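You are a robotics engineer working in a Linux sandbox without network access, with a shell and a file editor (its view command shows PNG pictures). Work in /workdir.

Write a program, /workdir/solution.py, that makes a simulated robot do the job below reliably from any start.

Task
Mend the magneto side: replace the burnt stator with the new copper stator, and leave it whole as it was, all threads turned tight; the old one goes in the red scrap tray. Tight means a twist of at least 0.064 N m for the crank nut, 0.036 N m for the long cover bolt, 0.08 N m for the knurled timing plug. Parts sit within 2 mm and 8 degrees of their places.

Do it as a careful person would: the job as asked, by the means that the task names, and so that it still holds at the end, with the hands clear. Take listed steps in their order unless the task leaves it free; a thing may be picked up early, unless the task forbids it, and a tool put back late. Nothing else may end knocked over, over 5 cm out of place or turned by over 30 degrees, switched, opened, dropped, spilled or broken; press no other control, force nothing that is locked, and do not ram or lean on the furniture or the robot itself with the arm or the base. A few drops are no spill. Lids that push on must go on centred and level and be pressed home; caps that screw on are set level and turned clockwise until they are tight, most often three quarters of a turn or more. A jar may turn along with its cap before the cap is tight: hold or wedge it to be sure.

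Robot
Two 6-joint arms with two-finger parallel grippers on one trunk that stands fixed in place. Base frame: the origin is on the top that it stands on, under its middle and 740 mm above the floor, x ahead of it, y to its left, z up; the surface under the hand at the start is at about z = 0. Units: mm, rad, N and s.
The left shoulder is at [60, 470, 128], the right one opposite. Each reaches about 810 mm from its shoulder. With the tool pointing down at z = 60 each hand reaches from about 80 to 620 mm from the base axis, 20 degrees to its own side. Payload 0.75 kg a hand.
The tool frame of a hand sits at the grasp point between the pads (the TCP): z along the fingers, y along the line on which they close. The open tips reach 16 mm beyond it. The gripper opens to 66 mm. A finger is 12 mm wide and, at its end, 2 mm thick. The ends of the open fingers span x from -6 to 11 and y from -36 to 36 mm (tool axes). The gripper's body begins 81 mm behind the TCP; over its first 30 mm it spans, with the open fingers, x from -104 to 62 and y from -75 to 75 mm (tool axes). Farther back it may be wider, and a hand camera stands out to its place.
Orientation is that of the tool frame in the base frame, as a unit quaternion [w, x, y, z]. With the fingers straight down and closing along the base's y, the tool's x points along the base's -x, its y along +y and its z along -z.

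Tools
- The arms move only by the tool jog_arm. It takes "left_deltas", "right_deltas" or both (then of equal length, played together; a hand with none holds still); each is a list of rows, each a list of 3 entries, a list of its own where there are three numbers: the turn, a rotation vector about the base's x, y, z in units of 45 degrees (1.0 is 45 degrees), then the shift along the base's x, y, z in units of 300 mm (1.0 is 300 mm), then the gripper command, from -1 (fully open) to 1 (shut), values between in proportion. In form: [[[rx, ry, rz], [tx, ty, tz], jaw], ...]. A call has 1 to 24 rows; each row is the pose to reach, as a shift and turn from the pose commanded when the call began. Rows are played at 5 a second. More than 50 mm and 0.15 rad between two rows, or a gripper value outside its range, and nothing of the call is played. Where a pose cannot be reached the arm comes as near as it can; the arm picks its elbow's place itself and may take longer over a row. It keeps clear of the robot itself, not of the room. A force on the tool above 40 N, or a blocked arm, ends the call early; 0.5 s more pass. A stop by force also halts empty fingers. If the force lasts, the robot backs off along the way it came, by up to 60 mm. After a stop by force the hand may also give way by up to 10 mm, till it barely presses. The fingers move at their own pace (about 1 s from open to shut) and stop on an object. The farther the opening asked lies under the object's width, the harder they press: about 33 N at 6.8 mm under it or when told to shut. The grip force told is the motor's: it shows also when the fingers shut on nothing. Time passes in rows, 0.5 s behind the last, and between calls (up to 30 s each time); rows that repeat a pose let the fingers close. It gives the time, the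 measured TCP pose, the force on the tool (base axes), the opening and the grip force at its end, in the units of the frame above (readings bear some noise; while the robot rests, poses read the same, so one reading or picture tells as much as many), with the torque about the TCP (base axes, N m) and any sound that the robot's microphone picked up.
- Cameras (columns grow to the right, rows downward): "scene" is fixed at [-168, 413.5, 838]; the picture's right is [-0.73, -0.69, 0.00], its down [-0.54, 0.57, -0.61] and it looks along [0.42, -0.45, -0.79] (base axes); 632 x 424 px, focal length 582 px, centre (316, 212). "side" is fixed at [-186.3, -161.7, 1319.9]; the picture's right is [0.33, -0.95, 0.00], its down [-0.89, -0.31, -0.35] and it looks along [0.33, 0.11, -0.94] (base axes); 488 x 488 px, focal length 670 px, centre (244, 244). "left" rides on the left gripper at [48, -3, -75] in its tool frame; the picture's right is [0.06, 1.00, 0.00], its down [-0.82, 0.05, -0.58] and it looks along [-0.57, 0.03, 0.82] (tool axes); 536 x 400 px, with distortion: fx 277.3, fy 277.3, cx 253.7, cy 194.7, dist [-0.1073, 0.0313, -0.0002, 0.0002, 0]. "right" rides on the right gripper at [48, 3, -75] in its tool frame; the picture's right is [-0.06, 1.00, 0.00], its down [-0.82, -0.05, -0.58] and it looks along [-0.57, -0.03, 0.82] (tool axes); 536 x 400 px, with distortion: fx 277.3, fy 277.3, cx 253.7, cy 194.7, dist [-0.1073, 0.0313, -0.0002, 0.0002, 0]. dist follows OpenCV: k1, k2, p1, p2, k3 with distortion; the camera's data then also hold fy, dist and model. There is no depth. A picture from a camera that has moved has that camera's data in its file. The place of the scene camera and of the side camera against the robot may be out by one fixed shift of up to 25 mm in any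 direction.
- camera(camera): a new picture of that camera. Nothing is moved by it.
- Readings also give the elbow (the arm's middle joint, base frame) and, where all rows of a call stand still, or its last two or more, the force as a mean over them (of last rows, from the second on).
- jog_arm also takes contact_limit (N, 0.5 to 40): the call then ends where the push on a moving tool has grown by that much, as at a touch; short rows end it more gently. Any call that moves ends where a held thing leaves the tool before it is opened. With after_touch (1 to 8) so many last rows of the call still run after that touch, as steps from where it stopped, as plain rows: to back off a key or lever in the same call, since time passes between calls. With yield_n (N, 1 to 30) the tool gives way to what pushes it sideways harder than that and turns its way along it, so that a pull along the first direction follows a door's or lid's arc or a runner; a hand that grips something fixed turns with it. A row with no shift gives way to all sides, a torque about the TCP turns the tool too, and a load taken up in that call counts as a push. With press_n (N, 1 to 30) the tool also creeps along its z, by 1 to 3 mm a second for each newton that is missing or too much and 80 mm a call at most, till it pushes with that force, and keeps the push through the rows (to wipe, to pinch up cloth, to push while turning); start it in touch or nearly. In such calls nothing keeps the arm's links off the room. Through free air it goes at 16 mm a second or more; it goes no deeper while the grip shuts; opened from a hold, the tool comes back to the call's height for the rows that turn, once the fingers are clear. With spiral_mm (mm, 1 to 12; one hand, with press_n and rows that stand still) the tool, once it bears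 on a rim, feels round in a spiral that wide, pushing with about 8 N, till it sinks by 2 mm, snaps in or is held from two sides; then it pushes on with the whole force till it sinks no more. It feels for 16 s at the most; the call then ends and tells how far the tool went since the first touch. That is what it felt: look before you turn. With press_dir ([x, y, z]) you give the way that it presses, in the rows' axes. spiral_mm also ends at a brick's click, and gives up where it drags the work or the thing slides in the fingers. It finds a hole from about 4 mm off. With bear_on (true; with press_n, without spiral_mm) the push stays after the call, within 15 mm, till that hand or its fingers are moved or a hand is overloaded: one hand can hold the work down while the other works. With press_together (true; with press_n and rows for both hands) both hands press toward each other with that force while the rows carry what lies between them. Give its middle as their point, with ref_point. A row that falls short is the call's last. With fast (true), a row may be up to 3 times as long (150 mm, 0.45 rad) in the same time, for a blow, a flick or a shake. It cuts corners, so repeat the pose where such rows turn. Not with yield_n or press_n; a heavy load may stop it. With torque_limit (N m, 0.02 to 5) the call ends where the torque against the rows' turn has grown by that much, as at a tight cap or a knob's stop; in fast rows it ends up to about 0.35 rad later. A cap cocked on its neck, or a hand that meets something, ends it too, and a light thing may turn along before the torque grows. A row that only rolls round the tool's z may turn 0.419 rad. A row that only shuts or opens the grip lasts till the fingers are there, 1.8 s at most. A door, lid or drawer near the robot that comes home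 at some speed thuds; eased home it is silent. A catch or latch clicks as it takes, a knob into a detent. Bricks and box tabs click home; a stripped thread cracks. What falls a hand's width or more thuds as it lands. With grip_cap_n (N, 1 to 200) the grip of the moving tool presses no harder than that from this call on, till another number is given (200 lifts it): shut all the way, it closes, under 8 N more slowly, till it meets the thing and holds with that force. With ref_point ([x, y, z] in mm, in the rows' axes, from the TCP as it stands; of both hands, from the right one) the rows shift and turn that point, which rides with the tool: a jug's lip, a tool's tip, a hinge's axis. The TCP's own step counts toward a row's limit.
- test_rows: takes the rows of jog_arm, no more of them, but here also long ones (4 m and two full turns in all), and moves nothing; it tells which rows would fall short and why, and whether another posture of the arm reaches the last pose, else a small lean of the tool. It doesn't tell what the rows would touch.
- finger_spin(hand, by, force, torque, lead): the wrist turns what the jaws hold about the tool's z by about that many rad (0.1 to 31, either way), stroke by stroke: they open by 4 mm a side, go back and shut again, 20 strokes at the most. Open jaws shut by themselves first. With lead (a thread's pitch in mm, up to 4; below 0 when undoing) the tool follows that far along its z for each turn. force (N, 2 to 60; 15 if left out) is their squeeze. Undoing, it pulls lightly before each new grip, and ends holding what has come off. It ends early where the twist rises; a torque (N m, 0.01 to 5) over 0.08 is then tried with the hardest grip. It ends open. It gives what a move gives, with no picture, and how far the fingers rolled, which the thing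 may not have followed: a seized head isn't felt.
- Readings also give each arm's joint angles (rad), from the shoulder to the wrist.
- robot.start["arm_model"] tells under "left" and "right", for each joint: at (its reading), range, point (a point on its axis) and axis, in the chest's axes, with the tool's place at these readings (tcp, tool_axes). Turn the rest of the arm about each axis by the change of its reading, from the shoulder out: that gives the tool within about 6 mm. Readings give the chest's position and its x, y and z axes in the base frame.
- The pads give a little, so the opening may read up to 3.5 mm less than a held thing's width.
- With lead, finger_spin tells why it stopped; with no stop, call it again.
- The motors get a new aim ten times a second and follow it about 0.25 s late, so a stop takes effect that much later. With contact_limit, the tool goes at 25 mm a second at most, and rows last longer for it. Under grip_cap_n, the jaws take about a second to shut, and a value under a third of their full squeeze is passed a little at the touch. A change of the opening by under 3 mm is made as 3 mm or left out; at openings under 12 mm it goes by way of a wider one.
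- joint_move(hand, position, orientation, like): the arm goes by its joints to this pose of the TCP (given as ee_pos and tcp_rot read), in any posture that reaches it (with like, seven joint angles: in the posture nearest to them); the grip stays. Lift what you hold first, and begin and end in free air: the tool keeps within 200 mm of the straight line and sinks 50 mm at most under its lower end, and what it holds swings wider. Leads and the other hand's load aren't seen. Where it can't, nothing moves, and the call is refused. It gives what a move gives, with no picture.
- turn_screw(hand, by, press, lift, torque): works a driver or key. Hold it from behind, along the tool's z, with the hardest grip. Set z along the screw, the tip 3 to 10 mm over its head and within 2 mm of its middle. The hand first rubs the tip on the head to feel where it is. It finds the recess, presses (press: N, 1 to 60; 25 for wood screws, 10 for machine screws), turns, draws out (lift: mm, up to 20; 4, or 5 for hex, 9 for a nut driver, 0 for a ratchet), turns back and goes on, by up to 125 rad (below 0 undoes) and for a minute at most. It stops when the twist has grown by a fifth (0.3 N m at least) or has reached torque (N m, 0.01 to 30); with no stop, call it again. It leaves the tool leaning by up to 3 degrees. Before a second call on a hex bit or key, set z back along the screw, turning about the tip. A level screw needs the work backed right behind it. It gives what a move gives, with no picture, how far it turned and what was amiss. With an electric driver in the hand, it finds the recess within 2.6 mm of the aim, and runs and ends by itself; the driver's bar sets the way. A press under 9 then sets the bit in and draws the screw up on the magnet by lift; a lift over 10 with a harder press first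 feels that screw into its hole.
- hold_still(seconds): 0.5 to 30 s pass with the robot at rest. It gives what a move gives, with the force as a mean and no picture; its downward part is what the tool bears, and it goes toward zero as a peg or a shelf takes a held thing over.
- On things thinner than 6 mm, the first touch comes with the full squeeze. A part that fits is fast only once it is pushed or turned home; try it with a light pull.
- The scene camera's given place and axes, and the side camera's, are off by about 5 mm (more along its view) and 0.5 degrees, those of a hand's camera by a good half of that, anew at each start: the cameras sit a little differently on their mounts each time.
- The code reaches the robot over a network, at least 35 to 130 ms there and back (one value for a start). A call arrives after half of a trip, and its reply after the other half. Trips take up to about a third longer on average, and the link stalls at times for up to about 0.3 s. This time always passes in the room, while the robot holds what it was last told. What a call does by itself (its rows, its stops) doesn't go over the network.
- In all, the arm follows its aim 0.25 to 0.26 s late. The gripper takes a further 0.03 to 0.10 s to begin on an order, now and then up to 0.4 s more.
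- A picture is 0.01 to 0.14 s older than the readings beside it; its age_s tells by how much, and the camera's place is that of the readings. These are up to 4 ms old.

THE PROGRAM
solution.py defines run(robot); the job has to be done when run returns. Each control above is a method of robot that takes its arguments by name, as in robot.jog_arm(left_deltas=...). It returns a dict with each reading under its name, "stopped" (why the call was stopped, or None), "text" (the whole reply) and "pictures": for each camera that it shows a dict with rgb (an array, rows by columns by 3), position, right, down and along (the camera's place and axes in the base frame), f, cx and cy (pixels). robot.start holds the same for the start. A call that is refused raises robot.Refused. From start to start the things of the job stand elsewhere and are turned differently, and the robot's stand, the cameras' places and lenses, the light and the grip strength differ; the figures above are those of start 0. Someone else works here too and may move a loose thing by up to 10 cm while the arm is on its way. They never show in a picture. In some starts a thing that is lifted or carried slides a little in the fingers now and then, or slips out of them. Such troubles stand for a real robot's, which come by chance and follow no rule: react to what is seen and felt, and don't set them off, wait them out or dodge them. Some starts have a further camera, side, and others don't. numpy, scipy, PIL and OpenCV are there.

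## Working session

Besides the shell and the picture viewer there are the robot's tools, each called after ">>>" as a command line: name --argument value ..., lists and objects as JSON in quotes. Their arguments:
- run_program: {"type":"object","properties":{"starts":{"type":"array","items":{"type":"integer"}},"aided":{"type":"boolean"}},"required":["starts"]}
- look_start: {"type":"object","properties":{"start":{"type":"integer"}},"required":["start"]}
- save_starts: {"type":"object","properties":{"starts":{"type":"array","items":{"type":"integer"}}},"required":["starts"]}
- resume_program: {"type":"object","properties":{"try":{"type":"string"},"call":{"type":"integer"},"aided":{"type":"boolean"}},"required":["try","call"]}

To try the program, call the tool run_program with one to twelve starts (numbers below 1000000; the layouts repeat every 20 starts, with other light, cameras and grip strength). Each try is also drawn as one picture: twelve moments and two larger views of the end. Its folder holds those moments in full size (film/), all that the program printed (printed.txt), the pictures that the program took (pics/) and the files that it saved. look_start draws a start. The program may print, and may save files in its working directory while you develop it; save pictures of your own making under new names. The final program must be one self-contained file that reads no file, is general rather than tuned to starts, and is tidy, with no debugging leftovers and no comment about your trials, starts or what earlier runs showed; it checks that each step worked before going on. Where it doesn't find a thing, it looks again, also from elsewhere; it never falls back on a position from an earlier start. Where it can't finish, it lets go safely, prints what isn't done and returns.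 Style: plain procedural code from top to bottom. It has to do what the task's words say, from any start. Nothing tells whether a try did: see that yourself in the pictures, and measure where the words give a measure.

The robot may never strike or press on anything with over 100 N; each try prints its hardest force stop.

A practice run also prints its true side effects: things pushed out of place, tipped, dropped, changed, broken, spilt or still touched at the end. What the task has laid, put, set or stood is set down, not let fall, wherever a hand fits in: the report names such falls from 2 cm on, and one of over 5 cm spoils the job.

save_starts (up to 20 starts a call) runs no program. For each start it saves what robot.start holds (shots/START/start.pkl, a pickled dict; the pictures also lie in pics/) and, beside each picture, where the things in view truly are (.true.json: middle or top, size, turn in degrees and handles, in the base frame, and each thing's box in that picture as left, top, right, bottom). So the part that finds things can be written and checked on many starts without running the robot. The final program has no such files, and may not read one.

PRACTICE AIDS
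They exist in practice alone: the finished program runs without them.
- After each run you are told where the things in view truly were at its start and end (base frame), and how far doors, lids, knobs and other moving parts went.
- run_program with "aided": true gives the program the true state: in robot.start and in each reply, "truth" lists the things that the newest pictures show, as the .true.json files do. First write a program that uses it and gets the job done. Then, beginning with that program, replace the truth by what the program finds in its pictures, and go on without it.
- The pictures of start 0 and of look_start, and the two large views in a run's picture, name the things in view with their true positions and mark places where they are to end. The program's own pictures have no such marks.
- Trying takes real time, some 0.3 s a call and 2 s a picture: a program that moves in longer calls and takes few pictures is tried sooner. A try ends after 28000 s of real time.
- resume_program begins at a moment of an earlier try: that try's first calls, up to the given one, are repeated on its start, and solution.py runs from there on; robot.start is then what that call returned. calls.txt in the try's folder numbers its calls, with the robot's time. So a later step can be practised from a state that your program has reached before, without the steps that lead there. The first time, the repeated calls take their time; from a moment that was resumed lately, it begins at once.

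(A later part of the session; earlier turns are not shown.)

View /tmp/m0.png

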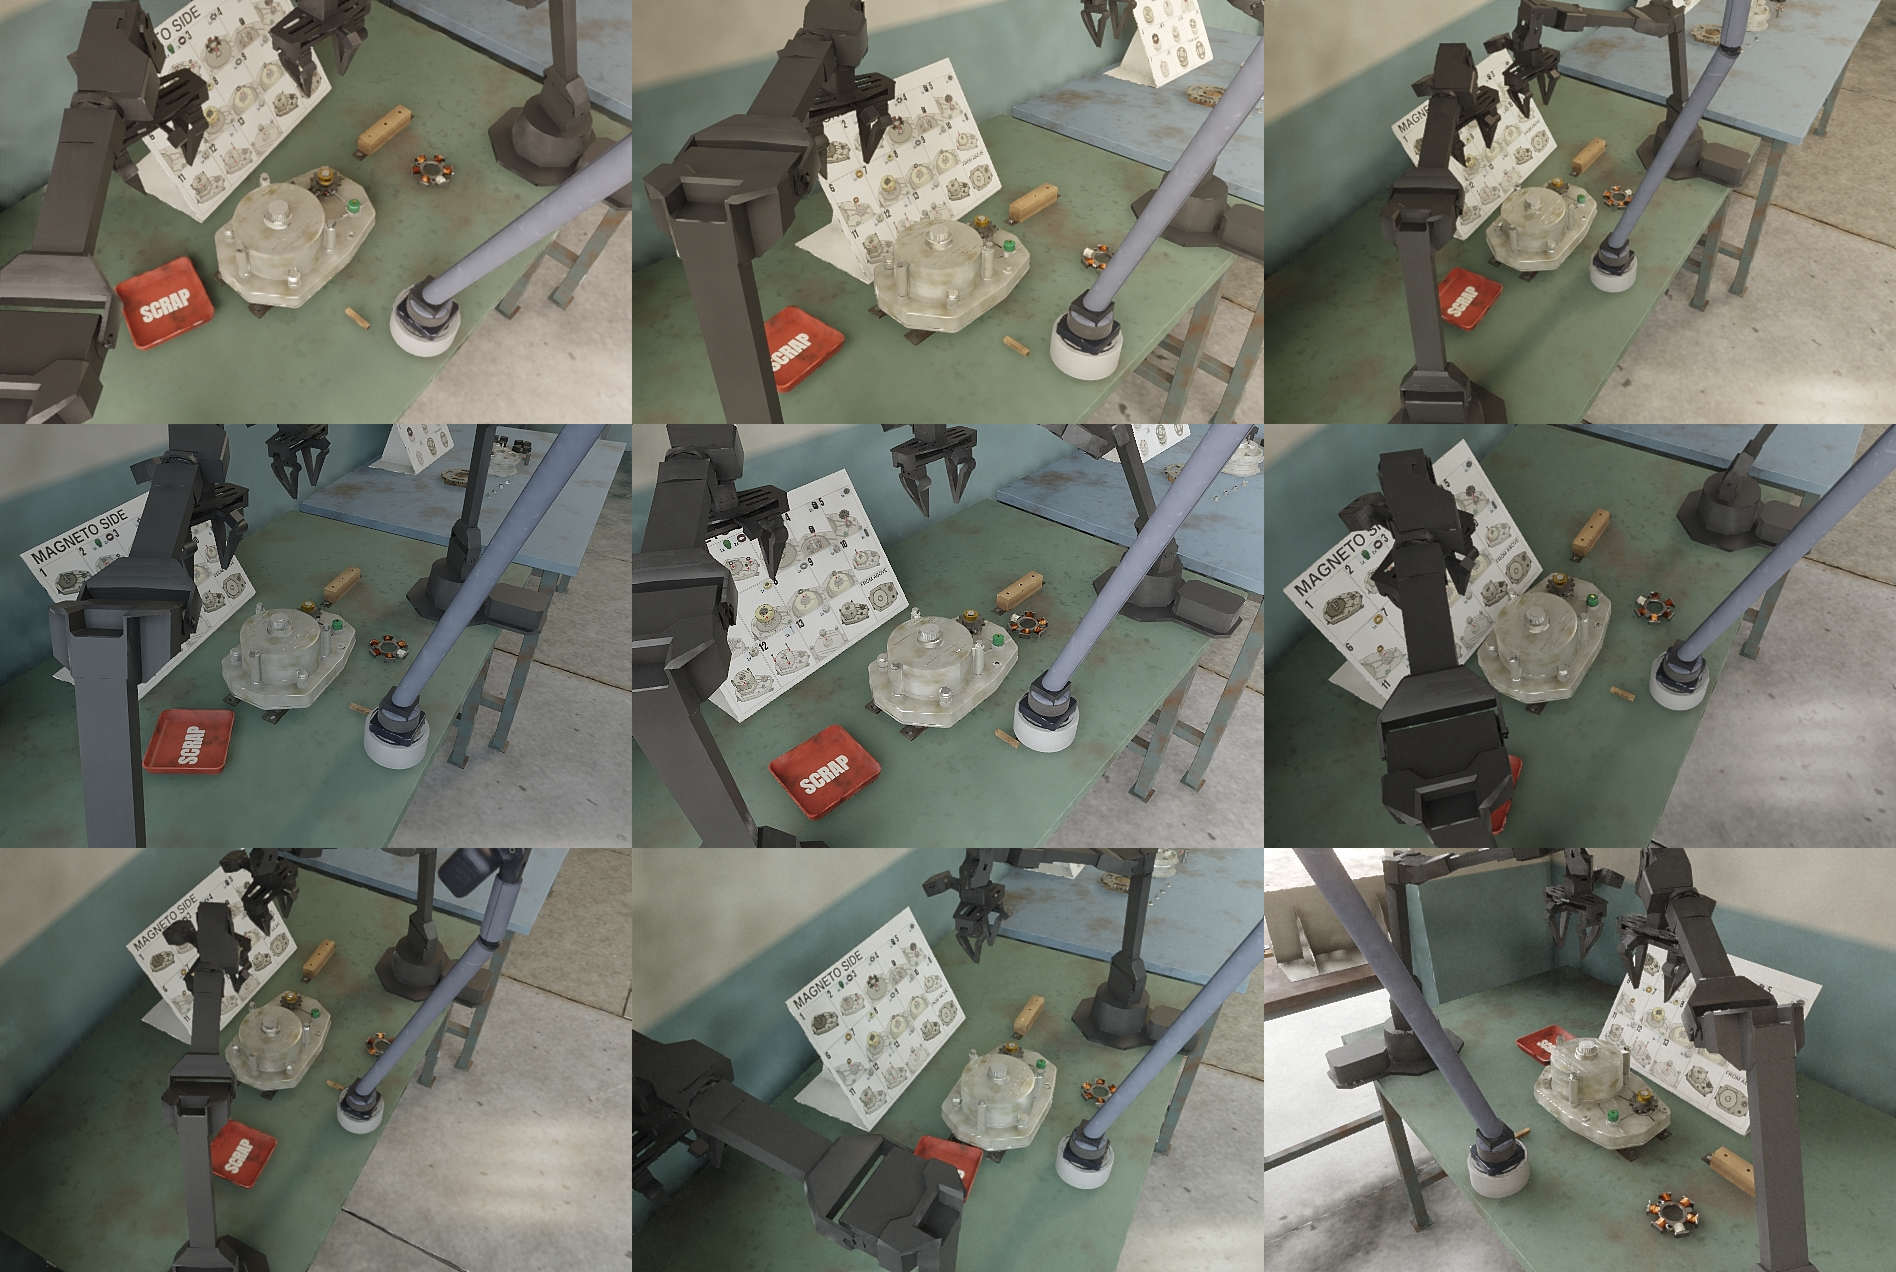

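View /tmp/m1.png

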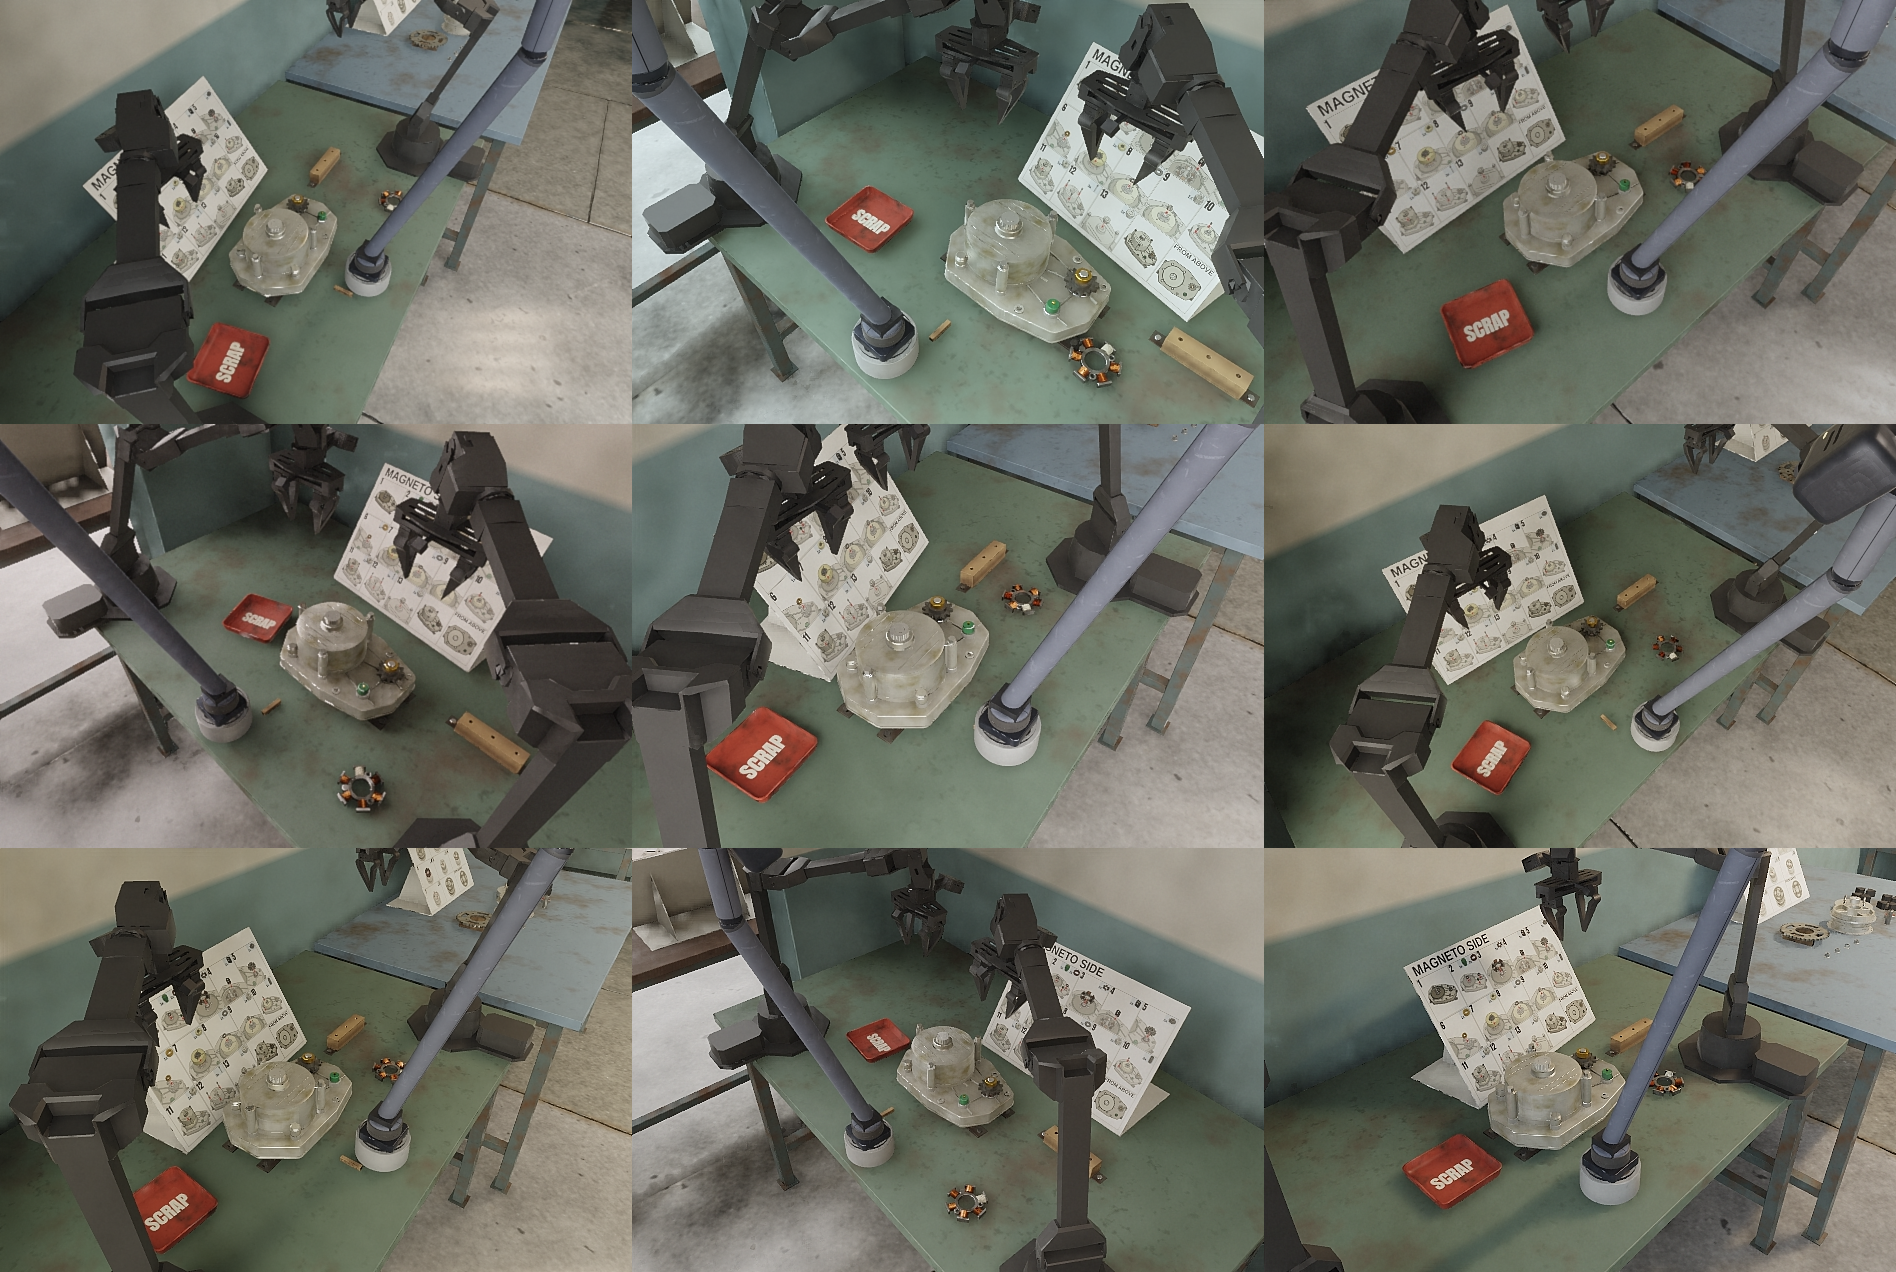

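```bash
cd /workdir; python3 -c "
import json,glob,pickle
for i in range(20):
    T={}
    for f in glob.glob(f'shots/{i}/pics/*.true.json'):
        for t in json.load(open(f))['things']:
            T[(t['name'],tuple(t.get('centre',t.get('top'))))]=t
    d=pickle.load(open(f'shots/{i}/start.pkl','rb'))
    print('==',i,list(d['pictures']),d['left_ee_pos'],d['right_ee_pos'], d['pictures']['scene']['position'])
    for k in sorted(T):
        if k[0] in('mag scrap','sprocket collar'): continue
        print('   ',k[0],k[1],T[k]['yaw'],T[k]['size'],end=';')
    print()
"
```

```text
== 0 ['scene', 'right', 'left', 'side'] [298.8, 189.4, 288.7] [278.9, -73.7, 287.6] [-168.   413.5  838. ]
    copper stator (178.0, -263.0, 8.0) -18.0 [79.0, 79.0, 15.0];    domed magneto cover (244.0, 69.0, 94.0) -90.0 [160.0, 158.0, 68.0];    knurled timing plug (245.0, 60.0, 130.0) -90.0 [30.0, 30.0, 18.0];    leaflet (530.0, -85.0, 133.0) -80.0 [420.0, 193.0, 265.0];    long cover bolt (177.0, 18.0, 88.0) -90.0 [14.0, 14.0, 73.0];    long cover bolt (242.0, 140.0, 88.0) -90.0 [14.0, 14.0, 73.0];    long cover bolt (316.0, 23.0, 88.0) -90.0 [14.0, 14.0, 73.0];    neutral switch (200.0, -65.0, 64.0) -90.0 [20.0, 20.0, 28.0];    red scrap tray (314.0, 249.0, 11.0) -108.0 [125.0, 125.0, 22.0];    small sprocket (270.0, -72.0, 69.0) -90.0 [54.0, 54.0, 14.0];
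== 1 ['scene', 'right', 'left', 'side'] [294.4, 196.4, 288.3] [300.9, -469.5, 325.0] [-294.8  590.4  659.5]
    copper stator (101.0, -218.0, 8.0) -178.0 [79.0, 79.0, 15.0];    domed magneto cover (244.0, 69.0, 94.0) -90.0 [160.0, 158.0, 68.0];    knurled timing plug (245.0, 60.0, 130.0) -90.0 [30.0, 30.0, 18.0];    leaflet (475.0, -77.0, 133.0) -83.0 [420.0, 193.0, 265.0];    long cover bolt (177.0, 18.0, 88.0) -90.0 [14.0, 14.0, 73.0];    long cover bolt (242.0, 140.0, 88.0) -90.0 [14.0, 14.0, 73.0];    long cover bolt (316.0, 22.0, 88.0) -90.0 [14.0, 14.0, 73.0];    neutral switch (200.0, -65.0, 64.0) -90.0 [20.0, 20.0, 28.0];    red scrap tray (315.0, 306.0, 11.0) -82.0 [125.0, 125.0, 22.0];    small sprocket (270.0, -72.0, 69.0) -90.0 [54.0, 54.0, 14.0];
== 2 ['scene', 'right', 'left', 'side'] [271.2, 99.3, 287.4] [266.4, -111.2, 287.8] [-371.   774.1  966.3]
    copper stator (107.0, -226.0, 8.0) 70.0 [79.0, 79.0, 15.0];    domed magneto cover (194.0, 19.0, 94.0) -90.0 [160.0, 158.0, 68.0];    knurled timing plug (195.0, 10.0, 130.0) -90.0 [30.0, 30.0, 18.0];    leaflet (446.0, -118.0, 133.0) -87.0 [420.0, 193.0, 265.0];    long cover bolt (127.0, -32.0, 88.0) -90.0 [14.0, 14.0, 73.0];    long cover bolt (192.0, 90.0, 88.0) -90.0 [14.0, 14.0, 73.0];    long cover bolt (266.0, -28.0, 88.0) -90.0 [14.0, 14.0, 73.0];    neutral switch (150.0, -115.0, 64.0) -90.0 [20.0, 20.0, 28.0];    red scrap tray (226.0, 229.0, 11.0) -86.0 [125.0, 125.0, 22.0];    small sprocket (220.0, -122.0, 69.0) -90.0 [54.0, 54.0, 14.0];
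== 3 ['scene', 'right', 'left', 'side'] [277.3, 79.7, 287.2] [330.8, -255.0, 288.6] [-188.9  542.   646.8]
    copper stator (112.0, -219.0, 8.0) -3.0 [79.0, 79.0, 15.0];    domed magneto cover (244.0, -31.0, 94.0) -90.0 [160.0, 158.0, 68.0];    knurled timing plug (245.0, -40.0, 130.0) -90.0 [30.0, 30.0, 18.0];    leaflet (545.0, -41.0, 133.0) -84.0 [420.0, 193.0, 265.0];    long cover bolt (177.0, -82.0, 88.0) -90.0 [14.0, 14.0, 73.0];    long cover bolt (242.0, 40.0, 88.0) -90.0 [14.0, 14.0, 73.0];    long cover bolt (316.0, -77.0, 88.0) -90.0 [14.0, 14.0, 73.0];    neutral switch (200.0, -165.0, 64.0) -90.0 [20.0, 20.0, 28.0];    red scrap tray (278.0, 171.0, 11.0) -60.0 [125.0, 125.0, 22.0];    small sprocket (270.0, -172.0, 69.0) -90.0 [54.0, 54.0, 14.0];
== 4 ['scene', 'right', 'left', 'side'] [312.9, 277.6, 289.2] [282.9, -57.5, 287.1] [-282.5  541.   683.2]
    copper stator (178.0, -201.0, 8.0) 177.0 [79.0, 79.0, 15.0];    domed magneto cover (194.0, 69.0, 94.0) -90.0 [160.0, 158.0, 68.0];    knurled timing plug (195.0, 60.0, 130.0) -90.0 [30.0, 30.0, 18.0];    leaflet (489.0, 123.0, 133.0) -86.0 [420.0, 193.0, 265.0];    long cover bolt (127.0, 18.0, 88.0) -90.0 [14.0, 14.0, 73.0];    long cover bolt (192.0, 140.0, 88.0) -90.0 [14.0, 14.0, 73.0];    long cover bolt (266.0, 23.0, 88.0) -90.0 [14.0, 14.0, 73.0];    neutral switch (150.0, -65.0, 64.0) -90.0 [20.0, 20.0, 28.0];    red scrap tray (188.0, 295.0, 11.0) -95.0 [125.0, 125.0, 22.0];    small sprocket (220.0, -72.0, 69.0) -90.0 [54.0, 54.0, 14.0];
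== 5 ['scene', 'right', 'left', 'side'] [292.4, 197.7, 288.9] [300.7, -470.4, 324.9] [-85.7 559.1 854.6]
    copper stator (102.0, -146.0, 8.0) 169.0 [79.0, 79.0, 15.0];    domed magneto cover (244.0, 69.0, 94.0) -90.0 [160.0, 158.0, 68.0];    knurled timing plug (245.0, 60.0, 130.0) -90.0 [30.0, 30.0, 18.0];    leaflet (459.0, 62.0, 133.0) -93.0 [420.0, 193.0, 265.0];    long cover bolt (177.0, 18.0, 88.0) -90.0 [14.0, 14.0, 73.0];    long cover bolt (242.0, 140.0, 88.0) -90.0 [14.0, 14.0, 73.0];    long cover bolt (316.0, 22.0, 88.0) -90.0 [14.0, 14.0, 73.0];    neutral switch (200.0, -65.0, 64.0) -90.0 [20.0, 20.0, 28.0];    red scrap tray (214.0, 325.0, 11.0) -75.0 [125.0, 125.0, 22.0];    small sprocket (270.0, -72.0, 69.0) -90.0 [54.0, 54.0, 14.0];
== 6 ['scene', 'right', 'left', 'side'] [281.7, 59.3, 286.8] [304.3, -179.4, 288.5] [-240.3  638.5 1112.3]
    copper stator (34.0, -192.0, 8.0) -62.0 [79.0, 79.0, 15.0];    domed magneto cover (244.0, -31.0, 94.0) -90.0 [160.0, 158.0, 68.0];    knurled timing plug (245.0, -40.0, 130.0) -90.0 [30.0, 30.0, 18.0];    leaflet (492.0, -195.0, 133.0) -93.0 [420.0, 193.0, 265.0];    long cover bolt (177.0, -82.0, 88.0) -90.0 [14.0, 14.0, 73.0];    long cover bolt (242.0, 40.0, 88.0) -90.0 [14.0, 14.0, 73.0];    long cover bolt (316.0, -77.0, 88.0) -90.0 [14.0, 14.0, 73.0];    neutral switch (200.0, -165.0, 64.0) -90.0 [20.0, 20.0, 28.0];    red scrap tray (177.0, 214.0, 11.0) -87.0 [125.0, 125.0, 22.0];    small sprocket (270.0, -172.0, 69.0) -90.0 [54.0, 54.0, 14.0];
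== 7 ['scene', 'right', 'left', 'side'] [396.8, 471.2, 283.4] [300.8, -184.9, 288.7] [-84.5 701.4 855.1]
    copper stator (25.0, -202.0, 8.0) -13.0 [79.0, 79.0, 15.0];    domed magneto cover (194.0, -31.0, 94.0) -90.0 [160.0, 158.0, 68.0];    knurled timing plug (195.0, -40.0, 130.0) -90.0 [30.0, 30.0, 18.0];    leaflet (494.0, -103.0, 133.0) -91.0 [420.0, 193.0, 265.0];    long cover bolt (127.0, -82.0, 88.0) -90.0 [14.0, 14.0, 73.0];    long cover bolt (192.0, 40.0, 88.0) -90.0 [14.0, 14.0, 73.0];    long cover bolt (266.0, -77.0, 88.0) -90.0 [14.0, 14.0, 73.0];    neutral switch (150.0, -165.0, 64.0) -90.0 [20.0, 20.0, 28.0];    red scrap tray (225.0, 133.0, 11.0) -171.0 [125.0, 125.0, 22.0];    small sprocket (220.0, -172.0, 69.0) -90.0 [54.0, 54.0, 14.0];
== 8 ['scene', 'right', 'left', 'side'] [306.5, 176.1, 287.9] [283.2, -58.1, 287.1] [-266.4 -542.9  627.5]
    copper stator (159.0, -247.0, 8.0) 62.0 [79.0, 79.0, 15.0];    domed magneto cover (244.0, 69.0, 94.0) -90.0 [160.0, 158.0, 68.0];    knurled timing plug (245.0, 60.0, 130.0) -90.0 [30.0, 30.0, 18.0];    leaflet (498.0, 0.0, 133.0) -90.0 [420.0, 193.0, 265.0];    long cover bolt (177.0, 18.0, 88.0) -90.0 [14.0, 14.0, 73.0];    long cover bolt (242.0, 140.0, 88.0) -90.0 [14.0, 14.0, 73.0];    long cover bolt (316.0, 23.0, 88.0) -90.0 [14.0, 14.0, 73.0];    neutral switch (200.0, -65.0, 64.0) -90.0 [20.0, 20.0, 28.0];    red scrap tray (311.0, 272.0, 11.0) -89.0 [125.0, 125.0, 22.0];    small sprocket (270.0, -72.0, 69.0) -90.0 [54.0, 54.0, 14.0];
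== 9 ['scene', 'right', 'left', 'side'] [280.9, 215.3, 288.2] [300.7, -470.4, 324.8] [-161.8  534.5  833.6]
    copper stator (34.0, -246.0, 8.0) -89.0 [79.0, 79.0, 15.0];    domed magneto cover (194.0, 69.0, 94.0) -90.0 [160.0, 158.0, 68.0];    knurled timing plug (195.0, 60.0, 130.0) -90.0 [30.0, 30.0, 18.0];    leaflet (463.0, 25.0, 133.0) -83.0 [420.0, 193.0, 265.0];    long cover bolt (127.0, 18.0, 88.0) -90.0 [14.0, 14.0, 73.0];    long cover bolt (192.0, 140.0, 88.0) -90.0 [14.0, 14.0, 73.0];    long cover bolt (266.0, 22.0, 88.0) -90.0 [14.0, 14.0, 73.0];    neutral switch (150.0, -65.0, 64.0) -90.0 [20.0, 20.0, 28.0];    oil seal (220.0, -72.0, 55.0) -90.0 [32.0, 32.0, 9.0];    red scrap tray (151.0, 307.0, 11.0) -79.0 [125.0, 125.0, 22.0];    small sprocket (220.0, -72.0, 69.0) -90.0 [54.0, 54.0, 14.0];
== 10 ['scene', 'right', 'left', 'side'] [283.0, 56.5, 286.9] [311.0, -167.1, 288.8] [-268.4 -363.4  788.1]
    copper stator (198.0, -254.0, 9.0) 174.0 [79.0, 79.0, 15.0];    domed magneto cover (244.0, -31.0, 94.0) -90.0 [160.0, 158.0, 68.0];    knurled timing plug (245.0, -40.0, 130.0) -90.0 [30.0, 30.0, 18.0];    leaflet (501.0, -140.0, 133.0) -102.0 [420.0, 193.0, 265.0];    long cover bolt (177.0, -82.0, 88.0) -90.0 [14.0, 14.0, 73.0];    long cover bolt (242.0, 40.0, 88.0) -90.0 [14.0, 14.0, 73.0];    long cover bolt (316.0, -78.0, 88.0) -90.0 [14.0, 14.0, 73.0];    neutral switch (200.0, -165.0, 64.0) -90.0 [20.0, 20.0, 28.0];    red scrap tray (165.0, 220.0, 11.0) -85.0 [125.0, 125.0, 22.0];    small sprocket (270.0, -172.0, 69.0) -90.0 [54.0, 54.0, 14.0];
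== 11 ['scene', 'right', 'left', 'side'] [272.3, 95.8, 287.7] [318.9, -150.6, 288.2] [-274.3  372.1  814.7]
    copper stator (113.0, -267.0, 8.0) -42.0 [79.0, 79.0, 15.0];    domed magneto cover (194.0, 19.0, 94.0) -90.0 [160.0, 158.0, 68.0];    knurled timing plug (195.0, 10.0, 130.0) -90.0 [30.0, 30.0, 18.0];    leaflet (449.0, 65.0, 133.0) -86.0 [420.0, 193.0, 265.0];    long cover bolt (127.0, -32.0, 88.0) -90.0 [14.0, 14.0, 73.0];    long cover bolt (192.0, 90.0, 88.0) -90.0 [14.0, 14.0, 73.0];    long cover bolt (266.0, -27.0, 88.0) -90.0 [14.0, 14.0, 73.0];    neutral switch (150.0, -115.0, 64.0) -90.0 [20.0, 20.0, 28.0];    red scrap tray (115.0, 236.0, 11.0) -104.0 [125.0, 125.0, 22.0];    small sprocket (220.0, -122.0, 69.0) -90.0 [54.0, 54.0, 14.0];
== 12 ['scene', 'right', 'left', 'side'] [279.9, 69.7, 287.2] [290.1, -202.2, 289.0] [-228.7 -462.6  726.3]
    copper stator (77.0, -273.0, 8.0) -135.0 [79.0, 79.0, 15.0];    domed magneto cover (244.0, -31.0, 94.0) -90.0 [160.0, 158.0, 68.0];    knurled timing plug (245.0, -40.0, 130.0) -90.0 [30.0, 30.0, 18.0];    leaflet (543.0, -57.0, 133.0) -95.0 [420.0, 193.0, 265.0];    long cover bolt (177.0, -82.0, 88.0) -90.0 [14.0, 14.0, 73.0];    long cover bolt (242.0, 40.0, 88.0) -90.0 [14.0, 14.0, 73.0];    long cover bolt (316.0, -78.0, 88.0) -90.0 [14.0, 14.0, 73.0];    neutral switch (200.0, -165.0, 64.0) -90.0 [20.0, 20.0, 28.0];    red scrap tray (218.0, 167.0, 11.0) -70.0 [125.0, 125.0, 22.0];    small sprocket (270.0, -172.0, 69.0) -90.0 [54.0, 54.0, 14.0];
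== 13 ['scene', 'right', 'left', 'side'] [276.2, 84.4, 287.6] [319.2, -150.8, 288.0] [-228.1  466.3  771.2]
    copper stator (139.0, -290.0, 8.0) -44.0 [79.0, 79.0, 15.0];    domed magneto cover (194.0, 19.0, 94.0) -90.0 [160.0, 158.0, 68.0];    knurled timing plug (195.0, 10.0, 130.0) -90.0 [30.0, 30.0, 18.0];    leaflet (444.0, -108.0, 133.0) -77.0 [420.0, 193.0, 265.0];    long cover bolt (127.0, -32.0, 88.0) -90.0 [14.0, 14.0, 73.0];    long cover bolt (192.0, 90.0, 88.0) -90.0 [14.0, 14.0, 73.0];    long cover bolt (266.0, -27.0, 88.0) -90.0 [14.0, 14.0, 73.0];    neutral switch (150.0, -115.0, 64.0) -90.0 [20.0, 20.0, 28.0];    red scrap tray (283.0, 243.0, 11.0) -87.0 [125.0, 125.0, 22.0];    small sprocket (220.0, -122.0, 69.0) -90.0 [54.0, 54.0, 14.0];
== 14 ['scene', 'right', 'left', 'side'] [302.0, 184.0, 288.3] [301.0, -470.5, 325.4] [-209.6  409.8  886.6]
    copper stator (122.0, -194.0, 8.0) -21.0 [79.0, 79.0, 15.0];    domed magneto cover (244.0, 69.0, 94.0) -90.0 [160.0, 158.0, 68.0];    knurled timing plug (245.0, 60.0, 130.0) -90.0 [30.0, 30.0, 18.0];    leaflet (494.0, 50.0, 133.0) -94.0 [420.0, 193.0, 265.0];    long cover bolt (177.0, 18.0, 88.0) -90.0 [14.0, 14.0, 73.0];    long cover bolt (242.0, 140.0, 88.0) -90.0 [14.0, 14.0, 73.0];    long cover bolt (316.0, 22.0, 88.0) -90.0 [14.0, 14.0, 73.0];    neutral switch (200.0, -65.0, 64.0) -90.0 [20.0, 20.0, 28.0];    red scrap tray (189.0, 297.0, 11.0) -72.0 [125.0, 125.0, 22.0];    small sprocket (270.0, -72.0, 69.0) -90.0 [54.0, 54.0, 14.0];
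== 15 ['scene', 'right', 'left', 'side'] [283.7, 211.7, 288.8] [300.7, -470.5, 324.9] [-273.2  609.7  732.9]
    copper stator (99.0, -218.0, 8.0) 17.0 [79.0, 79.0, 15.0];    domed magneto cover (194.0, 69.0, 94.0) -90.0 [160.0, 158.0, 68.0];    knurled timing plug (195.0, 60.0, 130.0) -90.0 [30.0, 30.0, 18.0];    leaflet (402.0, 12.0, 133.0) -86.0 [420.0, 193.0, 265.0];    long cover bolt (127.0, 18.0, 88.0) -90.0 [14.0, 14.0, 73.0];    long cover bolt (192.0, 140.0, 88.0) -90.0 [14.0, 14.0, 73.0];    long cover bolt (266.0, 22.0, 88.0) -90.0 [14.0, 14.0, 73.0];    neutral switch (150.0, -65.0, 64.0) -90.0 [20.0, 20.0, 28.0];    red scrap tray (223.0, 324.0, 11.0) -96.0 [125.0, 125.0, 22.0];    small sprocket (220.0, -72.0, 69.0) -90.0 [54.0, 54.0, 14.0];
== 16 ['scene', 'right', 'left', 'side'] [291.2, 199.8, 288.6] [277.2, -79.8, 287.0] [-397.4 -712.6  943. ]
    copper stator (61.0, -233.0, 8.0) 158.0 [79.0, 79.0, 15.0];    domed magneto cover (244.0, 69.0, 94.0) -90.0 [160.0, 158.0, 68.0];    knurled timing plug (245.0, 60.0, 130.0) -90.0 [30.0, 30.0, 18.0];    leaflet (513.0, -98.0, 133.0) -88.0 [420.0, 193.0, 265.0];    long cover bolt (177.0, 18.0, 88.0) -90.0 [14.0, 14.0, 73.0];    long cover bolt (242.0, 140.0, 88.0) -90.0 [14.0, 14.0, 73.0];    long cover bolt (316.0, 22.0, 88.0) -90.0 [14.0, 14.0, 73.0];    neutral switch (200.0, -65.0, 64.0) -90.0 [20.0, 20.0, 28.0];    red scrap tray (210.0, 274.0, 11.0) -95.0 [125.0, 125.0, 22.0];    small sprocket (270.0, -72.0, 69.0) -90.0 [54.0, 54.0, 14.0];
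== 17 ['scene', 'right', 'left', 'side'] [396.7, 469.6, 283.5] [330.6, -255.8, 288.6] [-446.4  547.8  729.2]
    copper stator (97.0, -286.0, 8.0) 107.0 [79.0, 79.0, 15.0];    domed magneto cover (194.0, -31.0, 94.0) -90.0 [160.0, 158.0, 68.0];    knurled timing plug (195.0, -40.0, 130.0) -90.0 [30.0, 30.0, 18.0];    leaflet (441.0, -168.0, 133.0) -81.0 [420.0, 193.0, 265.0];    long cover bolt (127.0, -82.0, 88.0) -90.0 [14.0, 14.0, 73.0];    long cover bolt (192.0, 40.0, 88.0) -90.0 [14.0, 14.0, 73.0];    long cover bolt (266.0, -78.0, 88.0) -90.0 [14.0, 14.0, 73.0];    neutral switch (150.0, -165.0, 64.0) -90.0 [20.0, 20.0, 28.0];    small sprocket (220.0, -172.0, 69.0) -90.0 [54.0, 54.0, 14.0];
== 18 ['scene', 'right', 'left', 'side'] [265.1, 113.3, 288.0] [274.4, -89.3, 287.7] [-204.3  473.1  776.5]
    copper stator (83.0, -246.0, 8.0) -126.0 [79.0, 79.0, 15.0];    domed magneto cover (194.0, 19.0, 94.0) -90.0 [160.0, 158.0, 68.0];    knurled timing plug (195.0, 10.0, 130.0) -90.0 [30.0, 30.0, 18.0];    leaflet (483.0, 63.0, 133.0) -98.0 [420.0, 193.0, 265.0];    long cover bolt (127.0, -32.0, 88.0) -90.0 [14.0, 14.0, 73.0];    long cover bolt (192.0, 90.0, 88.0) -90.0 [14.0, 14.0, 73.0];    long cover bolt (266.0, -27.0, 88.0) -90.0 [14.0, 14.0, 73.0];    neutral switch (150.0, -115.0, 64.0) -90.0 [20.0, 20.0, 28.0];    red scrap tray (161.0, 241.0, 11.0) -109.0 [125.0, 125.0, 22.0];    small sprocket (220.0, -122.0, 69.0) -90.0 [54.0, 54.0, 14.0];
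== 19 ['scene', 'right', 'left', 'side'] [263.7, 117.7, 287.5] [264.2, -115.8, 287.5] [-480.5  699.5  941.3]
    copper stator (91.0, -296.0, 8.0) 107.0 [79.0, 79.0, 15.0];    domed magneto cover (194.0, 19.0, 94.0) -90.0 [160.0, 158.0, 68.0];    knurled timing plug (195.0, 10.0, 130.0) -90.0 [30.0, 30.0, 18.0];    leaflet (479.0, -59.0, 133.0) -95.0 [420.0, 193.0, 265.0];    long cover bolt (127.0, -32.0, 88.0) -90.0 [14.0, 14.0, 73.0];    long cover bolt (192.0, 90.0, 88.0) -90.0 [14.0, 14.0, 73.0];    long cover bolt (266.0, -27.0, 88.0) -90.0 [14.0, 14.0, 73.0];    neutral switch (150.0, -115.0, 64.0) -90.0 [20.0, 20.0, 28.0];    red scrap tray (169.0, 278.0, 11.0) -76.0 [125.0, 125.0, 22.0];    small sprocket (220.0, -122.0, 69.0) -90.0 [54.0, 54.0, 14.0];
```

```bash
mkdir -p /workdir/dev && cd /workdir && cat > dev/base0.py <<'EOF'
import numpy as np, cv2, pickle, time, os
from scipy.spatial.transform import Rotation as Rot
np.set_printoptions(precision=2, suppress=True, linewidth=160)
S = {}
def q2R(q): return Rot.from_quat([q[1], q[2], q[3], q[0]]).as_matrix()
def rv(v): return Rot.from_rotvec(v).as_matrix()
def logR(R): return Rot.from_matrix(R).as_rotvec()
DOWN = np.diag([-1., 1., -1.])
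def Rz(d): return rv([0, 0, np.radians(d)])
def Ry(d): return rv([0, np.radians(d), 0])
def Rx(d): return rv([np.radians(d), 0, 0])
def init(robot):
    S['robot'] = robot; S['r'] = robot.start; S['jaw'] = {'left': -1., 'right': -1.}; S['log'] = []
def pose(h):
    r = S['r']; return np.array(r[h + '_ee_pos'], float), q2R(r[h + '_tcp_rot'])
def call(name, **k):
    r = getattr(S['robot'], name)(**k)
    if 'left_ee_pos' in r: S['r'] = r
    S['log'].append((name, k, {a: b for a, b in r.items() if a != 'pictures'}))
    return r
def jog(h, dp, w=(0, 0, 0), jaw=None, step=40., astep=0.13, hold=0, **k):
    dp = np.array(dp, float); w = np.array(w, float)
    if jaw is not None: S['jaw'][h] = jaw
    n = int(max(1, np.ceil(np.linalg.norm(dp) / step), np.ceil(np.linalg.norm(w) / astep)))
    done = 0
    while done < n:
        m = min(n - done, 24 - hold)
        rows = [[list(w * (i + 1) / n / (np.pi / 4)), list(dp * (i + 1) / n / 300), S['jaw'][h]] for i in range(m)]
        done += m
        if done == n: rows += [rows[-1]] * hold
        r = call('jog_arm', **{h + '_deltas': rows}, **k)
        if r['stopped']: print('STOP', r['stopped']); break
    return r
def goto(h, p, R, n=1, **k):
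    for i in range(n):
        p0, R0 = pose(h)
        r = jog(h, np.array(p) - p0, logR(R @ R0.T), **k)
    return r
def snap(cam, tag):
    r = call('camera', camera=cam)
    pic = r['pictures'][cam]
    d = dict(pic); d['read'] = {a: b for a, b in S['r'].items() if a not in ('pictures', 'text', 'arm_model')}
    d['truth'] = r.get('truth')
    pickle.dump(d, open(tag + '.pkl', 'wb'))
    cv2.imwrite(tag + '.png', pic['rgb'][:, :, ::-1])
    return d
def dump(): pickle.dump(S['log'], open('log.pkl', 'wb'))
EOF
cat dev/base0.py > solution.py; cat >> solution.py <<'EOF'
def run(robot):
    init(robot)
    print(os.getcwd(), os.cpu_count())
    print(robot.start.keys())
    print(robot.start.get('truth'))
    r = call('camera', camera='right'); print(r.keys(), r['text'])
    # leaflet of start 8: centre (498,0), facing -x
    k = 0
    for h, ys in (('right', (-140, -40)), ('left', (140, 40))):
        for y in ys:
            for (x, z) in ((395, 225), (375, 150)):
                r = goto(h, [x, y, z], Ry(-25) @ DOWN)
                print(h, x, y, z, r.keys() if k == 0 else '', r['text'] if k == 0 else pose(h)[0])
                snap(h, f'leaf{k}'); k += 1
            goto(h, [340, y, 260], Ry(-25) @ DOWN)
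        goto(h, [250, -300 if h == 'right' else 300, 290], DOWN)
        if h == 'right': pass
    snap('scene', 'scene'); snap('side', 'side')
    dump()
EOF
python3 - <<'EOF'
import re
s=open('/workdir/solution.py').read()
s=s.replace("    k = 0\n","    k = 0\n    goto('left', [250, 330, 290], DOWN)\n")
open('/workdir/solution.py','w').write(s)
EOF
```

```text
(no output)
```

>>> run_program --starts '[8]' --aided true

```text
start 8: the program ran to its end; ended at 22 s after 26 calls; force stops 0; side effects: none; picture: runs/002_start8/film.png
truly, at the start (base frame, mm): small sprocket middle [270.0, -72.0, 69.0], turned -90.0 degrees; domed magneto cover middle [244.0, 69.0, 94.0], turned -90.0 degrees; neutral switch middle [200.0, -65.0, 64.0], turned -90.0 degrees; copper stator middle [159.0, -247.0, 8.0], turned 62.0 degrees; sprocket collar middle [270.0, -72.0, 81.0], turned -90.0 degrees; long cover bolt middle [316.0, 23.0, 88.0], turned -90.0 degrees; long cover bolt middle [242.0, 140.0, 88.0], turned -90.0 degrees; long cover bolt middle [177.0, 18.0, 88.0], turned -90.0 degrees; knurled timing plug middle [245.0, 60.0, 130.0], turned -90.0 degrees; mag scrap top [311.0, 272.0, 4.0], turned -89.0 degrees; leaflet middle [498.0, 0.0, 133.0], turned -90.0 degrees; red scrap tray middle [311.0, 272.0, 11.0], turned -89.0 degrees
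truly, at the end (base frame, mm): small sprocket middle [270.0, -72.0, 69.0], turned -90.0 degrees; domed magneto cover middle [244.0, 69.0, 94.0], turned -90.0 degrees; neutral switch middle [200.0, -65.0, 64.0], turned -90.0 degrees; copper stator middle [159.0, -247.0, 8.0], turned 62.0 degrees; sprocket collar middle [270.0, -72.0, 81.0], turned -90.0 degrees; long cover bolt middle [316.0, 23.0, 88.0], turned -90.0 degrees; long cover bolt middle [242.0, 140.0, 88.0], turned -90.0 degrees; long cover bolt middle [177.0, 18.0, 88.0], turned -90.0 degrees; knurled timing plug middle [245.0, 60.0, 130.0], turned -90.0 degrees; mag scrap top [311.0, 272.0, 4.0], turned -89.0 degrees; red scrap tray middle [311.0, 272.0, 11.0], turned -89.0 degrees; leaflet middle [498.0, 0.0, 133.0], turned -90.0 degrees
t_top_z': [77.0, 86.0]}, {'name': 'long cover bolt', 'centre': [316.0, 23.0, 88.0], 'size': [14.0, 14.0, 73.0], 'yaw': -90.0, 'tilt': 0, 'foot_top_z': [51.0, 124.0]}, {'name': 'long cover bolt', 'centre': [242.0, 140.0, 88.0], 'size': [14.0, 14.0, 73.0], 'yaw': -90.0, 'tilt': 0, 'foot_top_z': [51.0, 124.0]}, {'name': 'long cover bolt', 'centre': [177.0, 18.0, 88.0], 'size': [14.0, 14.0, 73.0], 'yaw': -90.0, 'tilt': 0, 'foot_top_z': [51.0, 124.0]}, {'name': 'knurled timing plug', 'centre': [245.0, 60.0, 130.0], 'size': [30.0, 30.0, 18.0], 'yaw': -90.0, 'tilt': 0, 'foot_top_z': [121.0, 139.0]}, {'name': 'mag scrap', 'top': [311.0, 272.0, 4.0], 'size': [111.0, 111.0], 'yaw': -89.0}, {'name': 'leaflet', 'centre': [498.0, 0.0, 133.0], 'size': [420.0, 193.0, 265.0], 'yaw': -90.0, 'tilt': 0, 'foot_top_z': [0.0, 265.0]}, {'name': 'red scrap tray', 'centre': [311.0, 272.0, 11.0], 'size': [125.0, 125.0, 22.0], 'yaw': -89.0, 'tilt': 0, 'foot_top_z': [0.0, 22.0]}]
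dict_keys(['stopped', 'text', 'taken', 'truth', 'pictures']) taken
right 395 -140 225 dict_keys(['stopped', 'text', 'clock', 'left_ee_pos', 'left_tcp_rot', 'left_force', 'left_moment', 'left_grip_width', 'left_grip_force', 'left_joint angles', 'left_elbow', 'right_ee_pos', 'right_tcp_rot', 'right_force', 'right_moment', 'right_grip_width', 'right_grip_force', 'right_joint angles', 'right_elbow', "right joints allow a turn about the tool's z of", 'chest position', 'chest axes', 'truth', 'pictures']) clock: 3.0
left_ee_pos: [250.5, 327.5, 293.2]
left_tcp_rot: [0.001, -0.001, 1.0, -0.002]
left_force: [7.1, -5.7, 5.8]
left_moment: [-0.19, -0.14, 0.02]
left_grip_width: 66.1
left_grip_force: 0.1
left_joint angles: [0.641, -0.379, 0.0, 1.735, 0.003, 1.784, 0.641]
left_elbow: [15.0, 503.0, 429.2]
right_ee_pos: [395.1, -138.4, 215.5]
right_tcp_rot: [0.206, -0.004, 0.979, -0.002]
right_force: [9.2, 12.0, 3.1]
right_moment: [-0.06, 0.22, -0.03]
right_grip_width: 66.1
right_grip_force: 0.1
right_joint angles: [0.916, 0.202, 0.0, 1.407, -0.34, 1.288, 0.963]
right_elbow: [132.0, -376.0, 409.9]
right joints allow a turn about the tool's z of: [2.094, -4.014]
chest position: [-0.2, -0.0, 127.8]
chest axes: [[1.0, 0.0, 0.0], [0.0, 1.0, 0.0], [0.0, 0.0, 1.0]]
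right 375 -140 150  [ 374.2 -142.6  153.2]
right 395 -40 225  [392.  -42.8 233.1]
right 375 -40 150  [375.2 -37.2 138.4]
left 395 140 225  [392.7 146.6 219.4]
left 375 140 150  [377.4 136.2 156.9]
left 395 40 225  [392.9  39.8 230. ]
left 375 40 150  [377.   38.6 141.9]
```

```bash
cd /workdir; ls -R runs/002_start8 | head -120; head -c 600 runs/002_start8/printed.txt; cat runs/002_start8/calls.txt
```

```text
runs/002_start8:
calls.txt
film
film.png
leaf0.pkl
leaf0.png
leaf1.pkl
leaf1.png
leaf2.pkl
leaf2.png
leaf3.pkl
leaf3.png
leaf4.pkl
leaf4.png
leaf5.pkl
leaf5.png
leaf6.pkl
leaf6.png
leaf7.pkl
leaf7.png
log.pkl
pics
printed.txt
scene.pkl
scene.png
side.pkl
side.png
solution.py

runs/002_start8/film:
00_0s.png
01_0s.png
02_5s.png
03_5s.png
04_11s.png
05_11s.png
06_17s.png
07_17s.png
08_22s.png
09_22s.png
10_22s.png
11_22s.png

runs/002_start8/pics:
000_left.json
000_left.png
000_right.json
000_right.png
000_scene.json
000_scene.png
000_side.json
000_side.png
001_right.json
001_right.png
004_right.json
004_right.png
006_right.json
006_right.png
010_right.json
010_right.png
012_right.json
012_right.png
017_left.json
017_left.png
019_left.json
019_left.png
023_left.json
023_left.png
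025_left.json
025_left.png
028_scene.json
028_scene.png
029_side.json
029_side.png
/workdir/runs/002_start8 2
dict_keys(['stopped', 'text', 'clock', 'left_ee_pos', 'left_tcp_rot', 'left_force', 'left_moment', 'left_grip_width', 'left_grip_force', 'left_joint angles', 'left_elbow', 'right_ee_pos', 'right_tcp_rot', 'right_force', 'right_moment', 'right_grip_width', 'right_grip_force', 'right_joint angles', 'right_elbow', 'chest position', 'chest axes', 'truth', 'pictures', 'arm_model'])
[{'name': 'small sprocket', 'centre': [270.0, -72.0, 69.0], 'size': [54.0, 54.0, 14.0], 'yaw': -90.0, 'tilt': 0, 'foot_top_z': [62.0, 77.0]}, {'name': 'domed magneto cover', 'centre': [244.0, 61 0.1 s camera
2 1.6 s jog_arm
3 3.0 s jog_arm
4 3.1 s camera
5 4.1 s jog_arm
6 4.1 s camera
7 5.3 s jog_arm
8 6.5 s jog_arm
9 6.6 s camera
10 7.8 s jog_arm
11 7.8 s camera
12 9.2 s jog_arm
13 11.4 s jog_arm
14 13.4 s jog_arm
15 13.4 s camera
16 14.4 s jog_arm
17 14.5 s camera
18 15.7 s jog_arm
19 16.9 s jog_arm
20 16.9 s camera
21 18.1 s jog_arm
22 18.2 s camera
23 19.6 s jog_arm
24 21.8 s jog_arm
25 21.8 s camera
26 21.9 s camera
```

View /workdir/runs/002_start8/film.png

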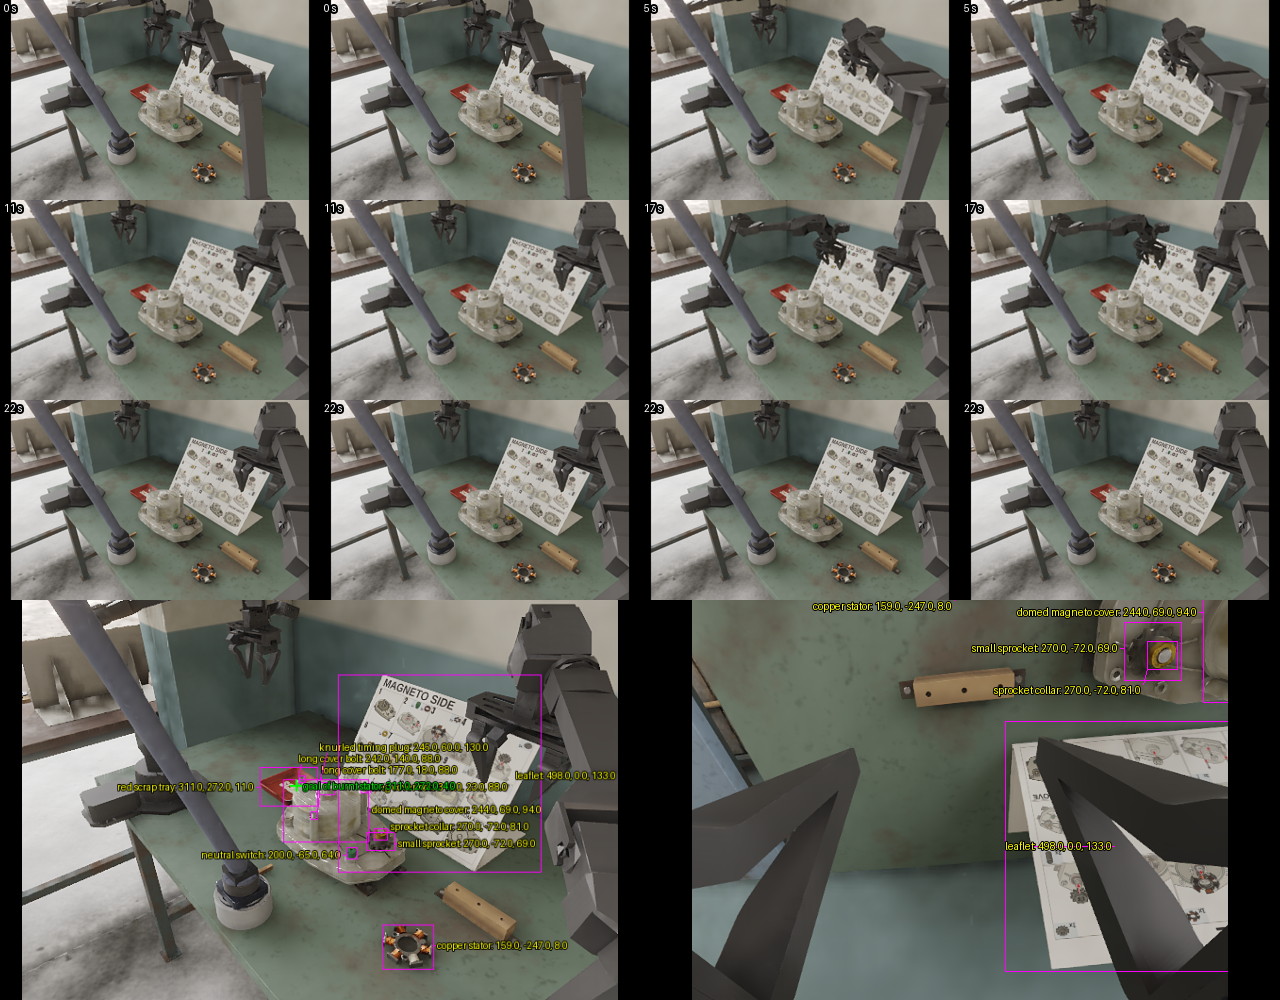

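```bash
cd /workdir/runs/002_start8; python3 -c "
import cv2, numpy as np
for k in range(2):
    ims=[cv2.resize(cv2.imread(f'leaf{i}.png')[::-1,::-1],None,fx=1.8,fy=1.8,interpolation=cv2.INTER_CUBIC) for i in range(4*k,4*k+4)]
    cv2.imwrite(f'/tmp/m{k}.png',np.vstack([np.hstack(ims[:2]),np.hstack(ims[2:])]))
"
```

```text
(no output)
```

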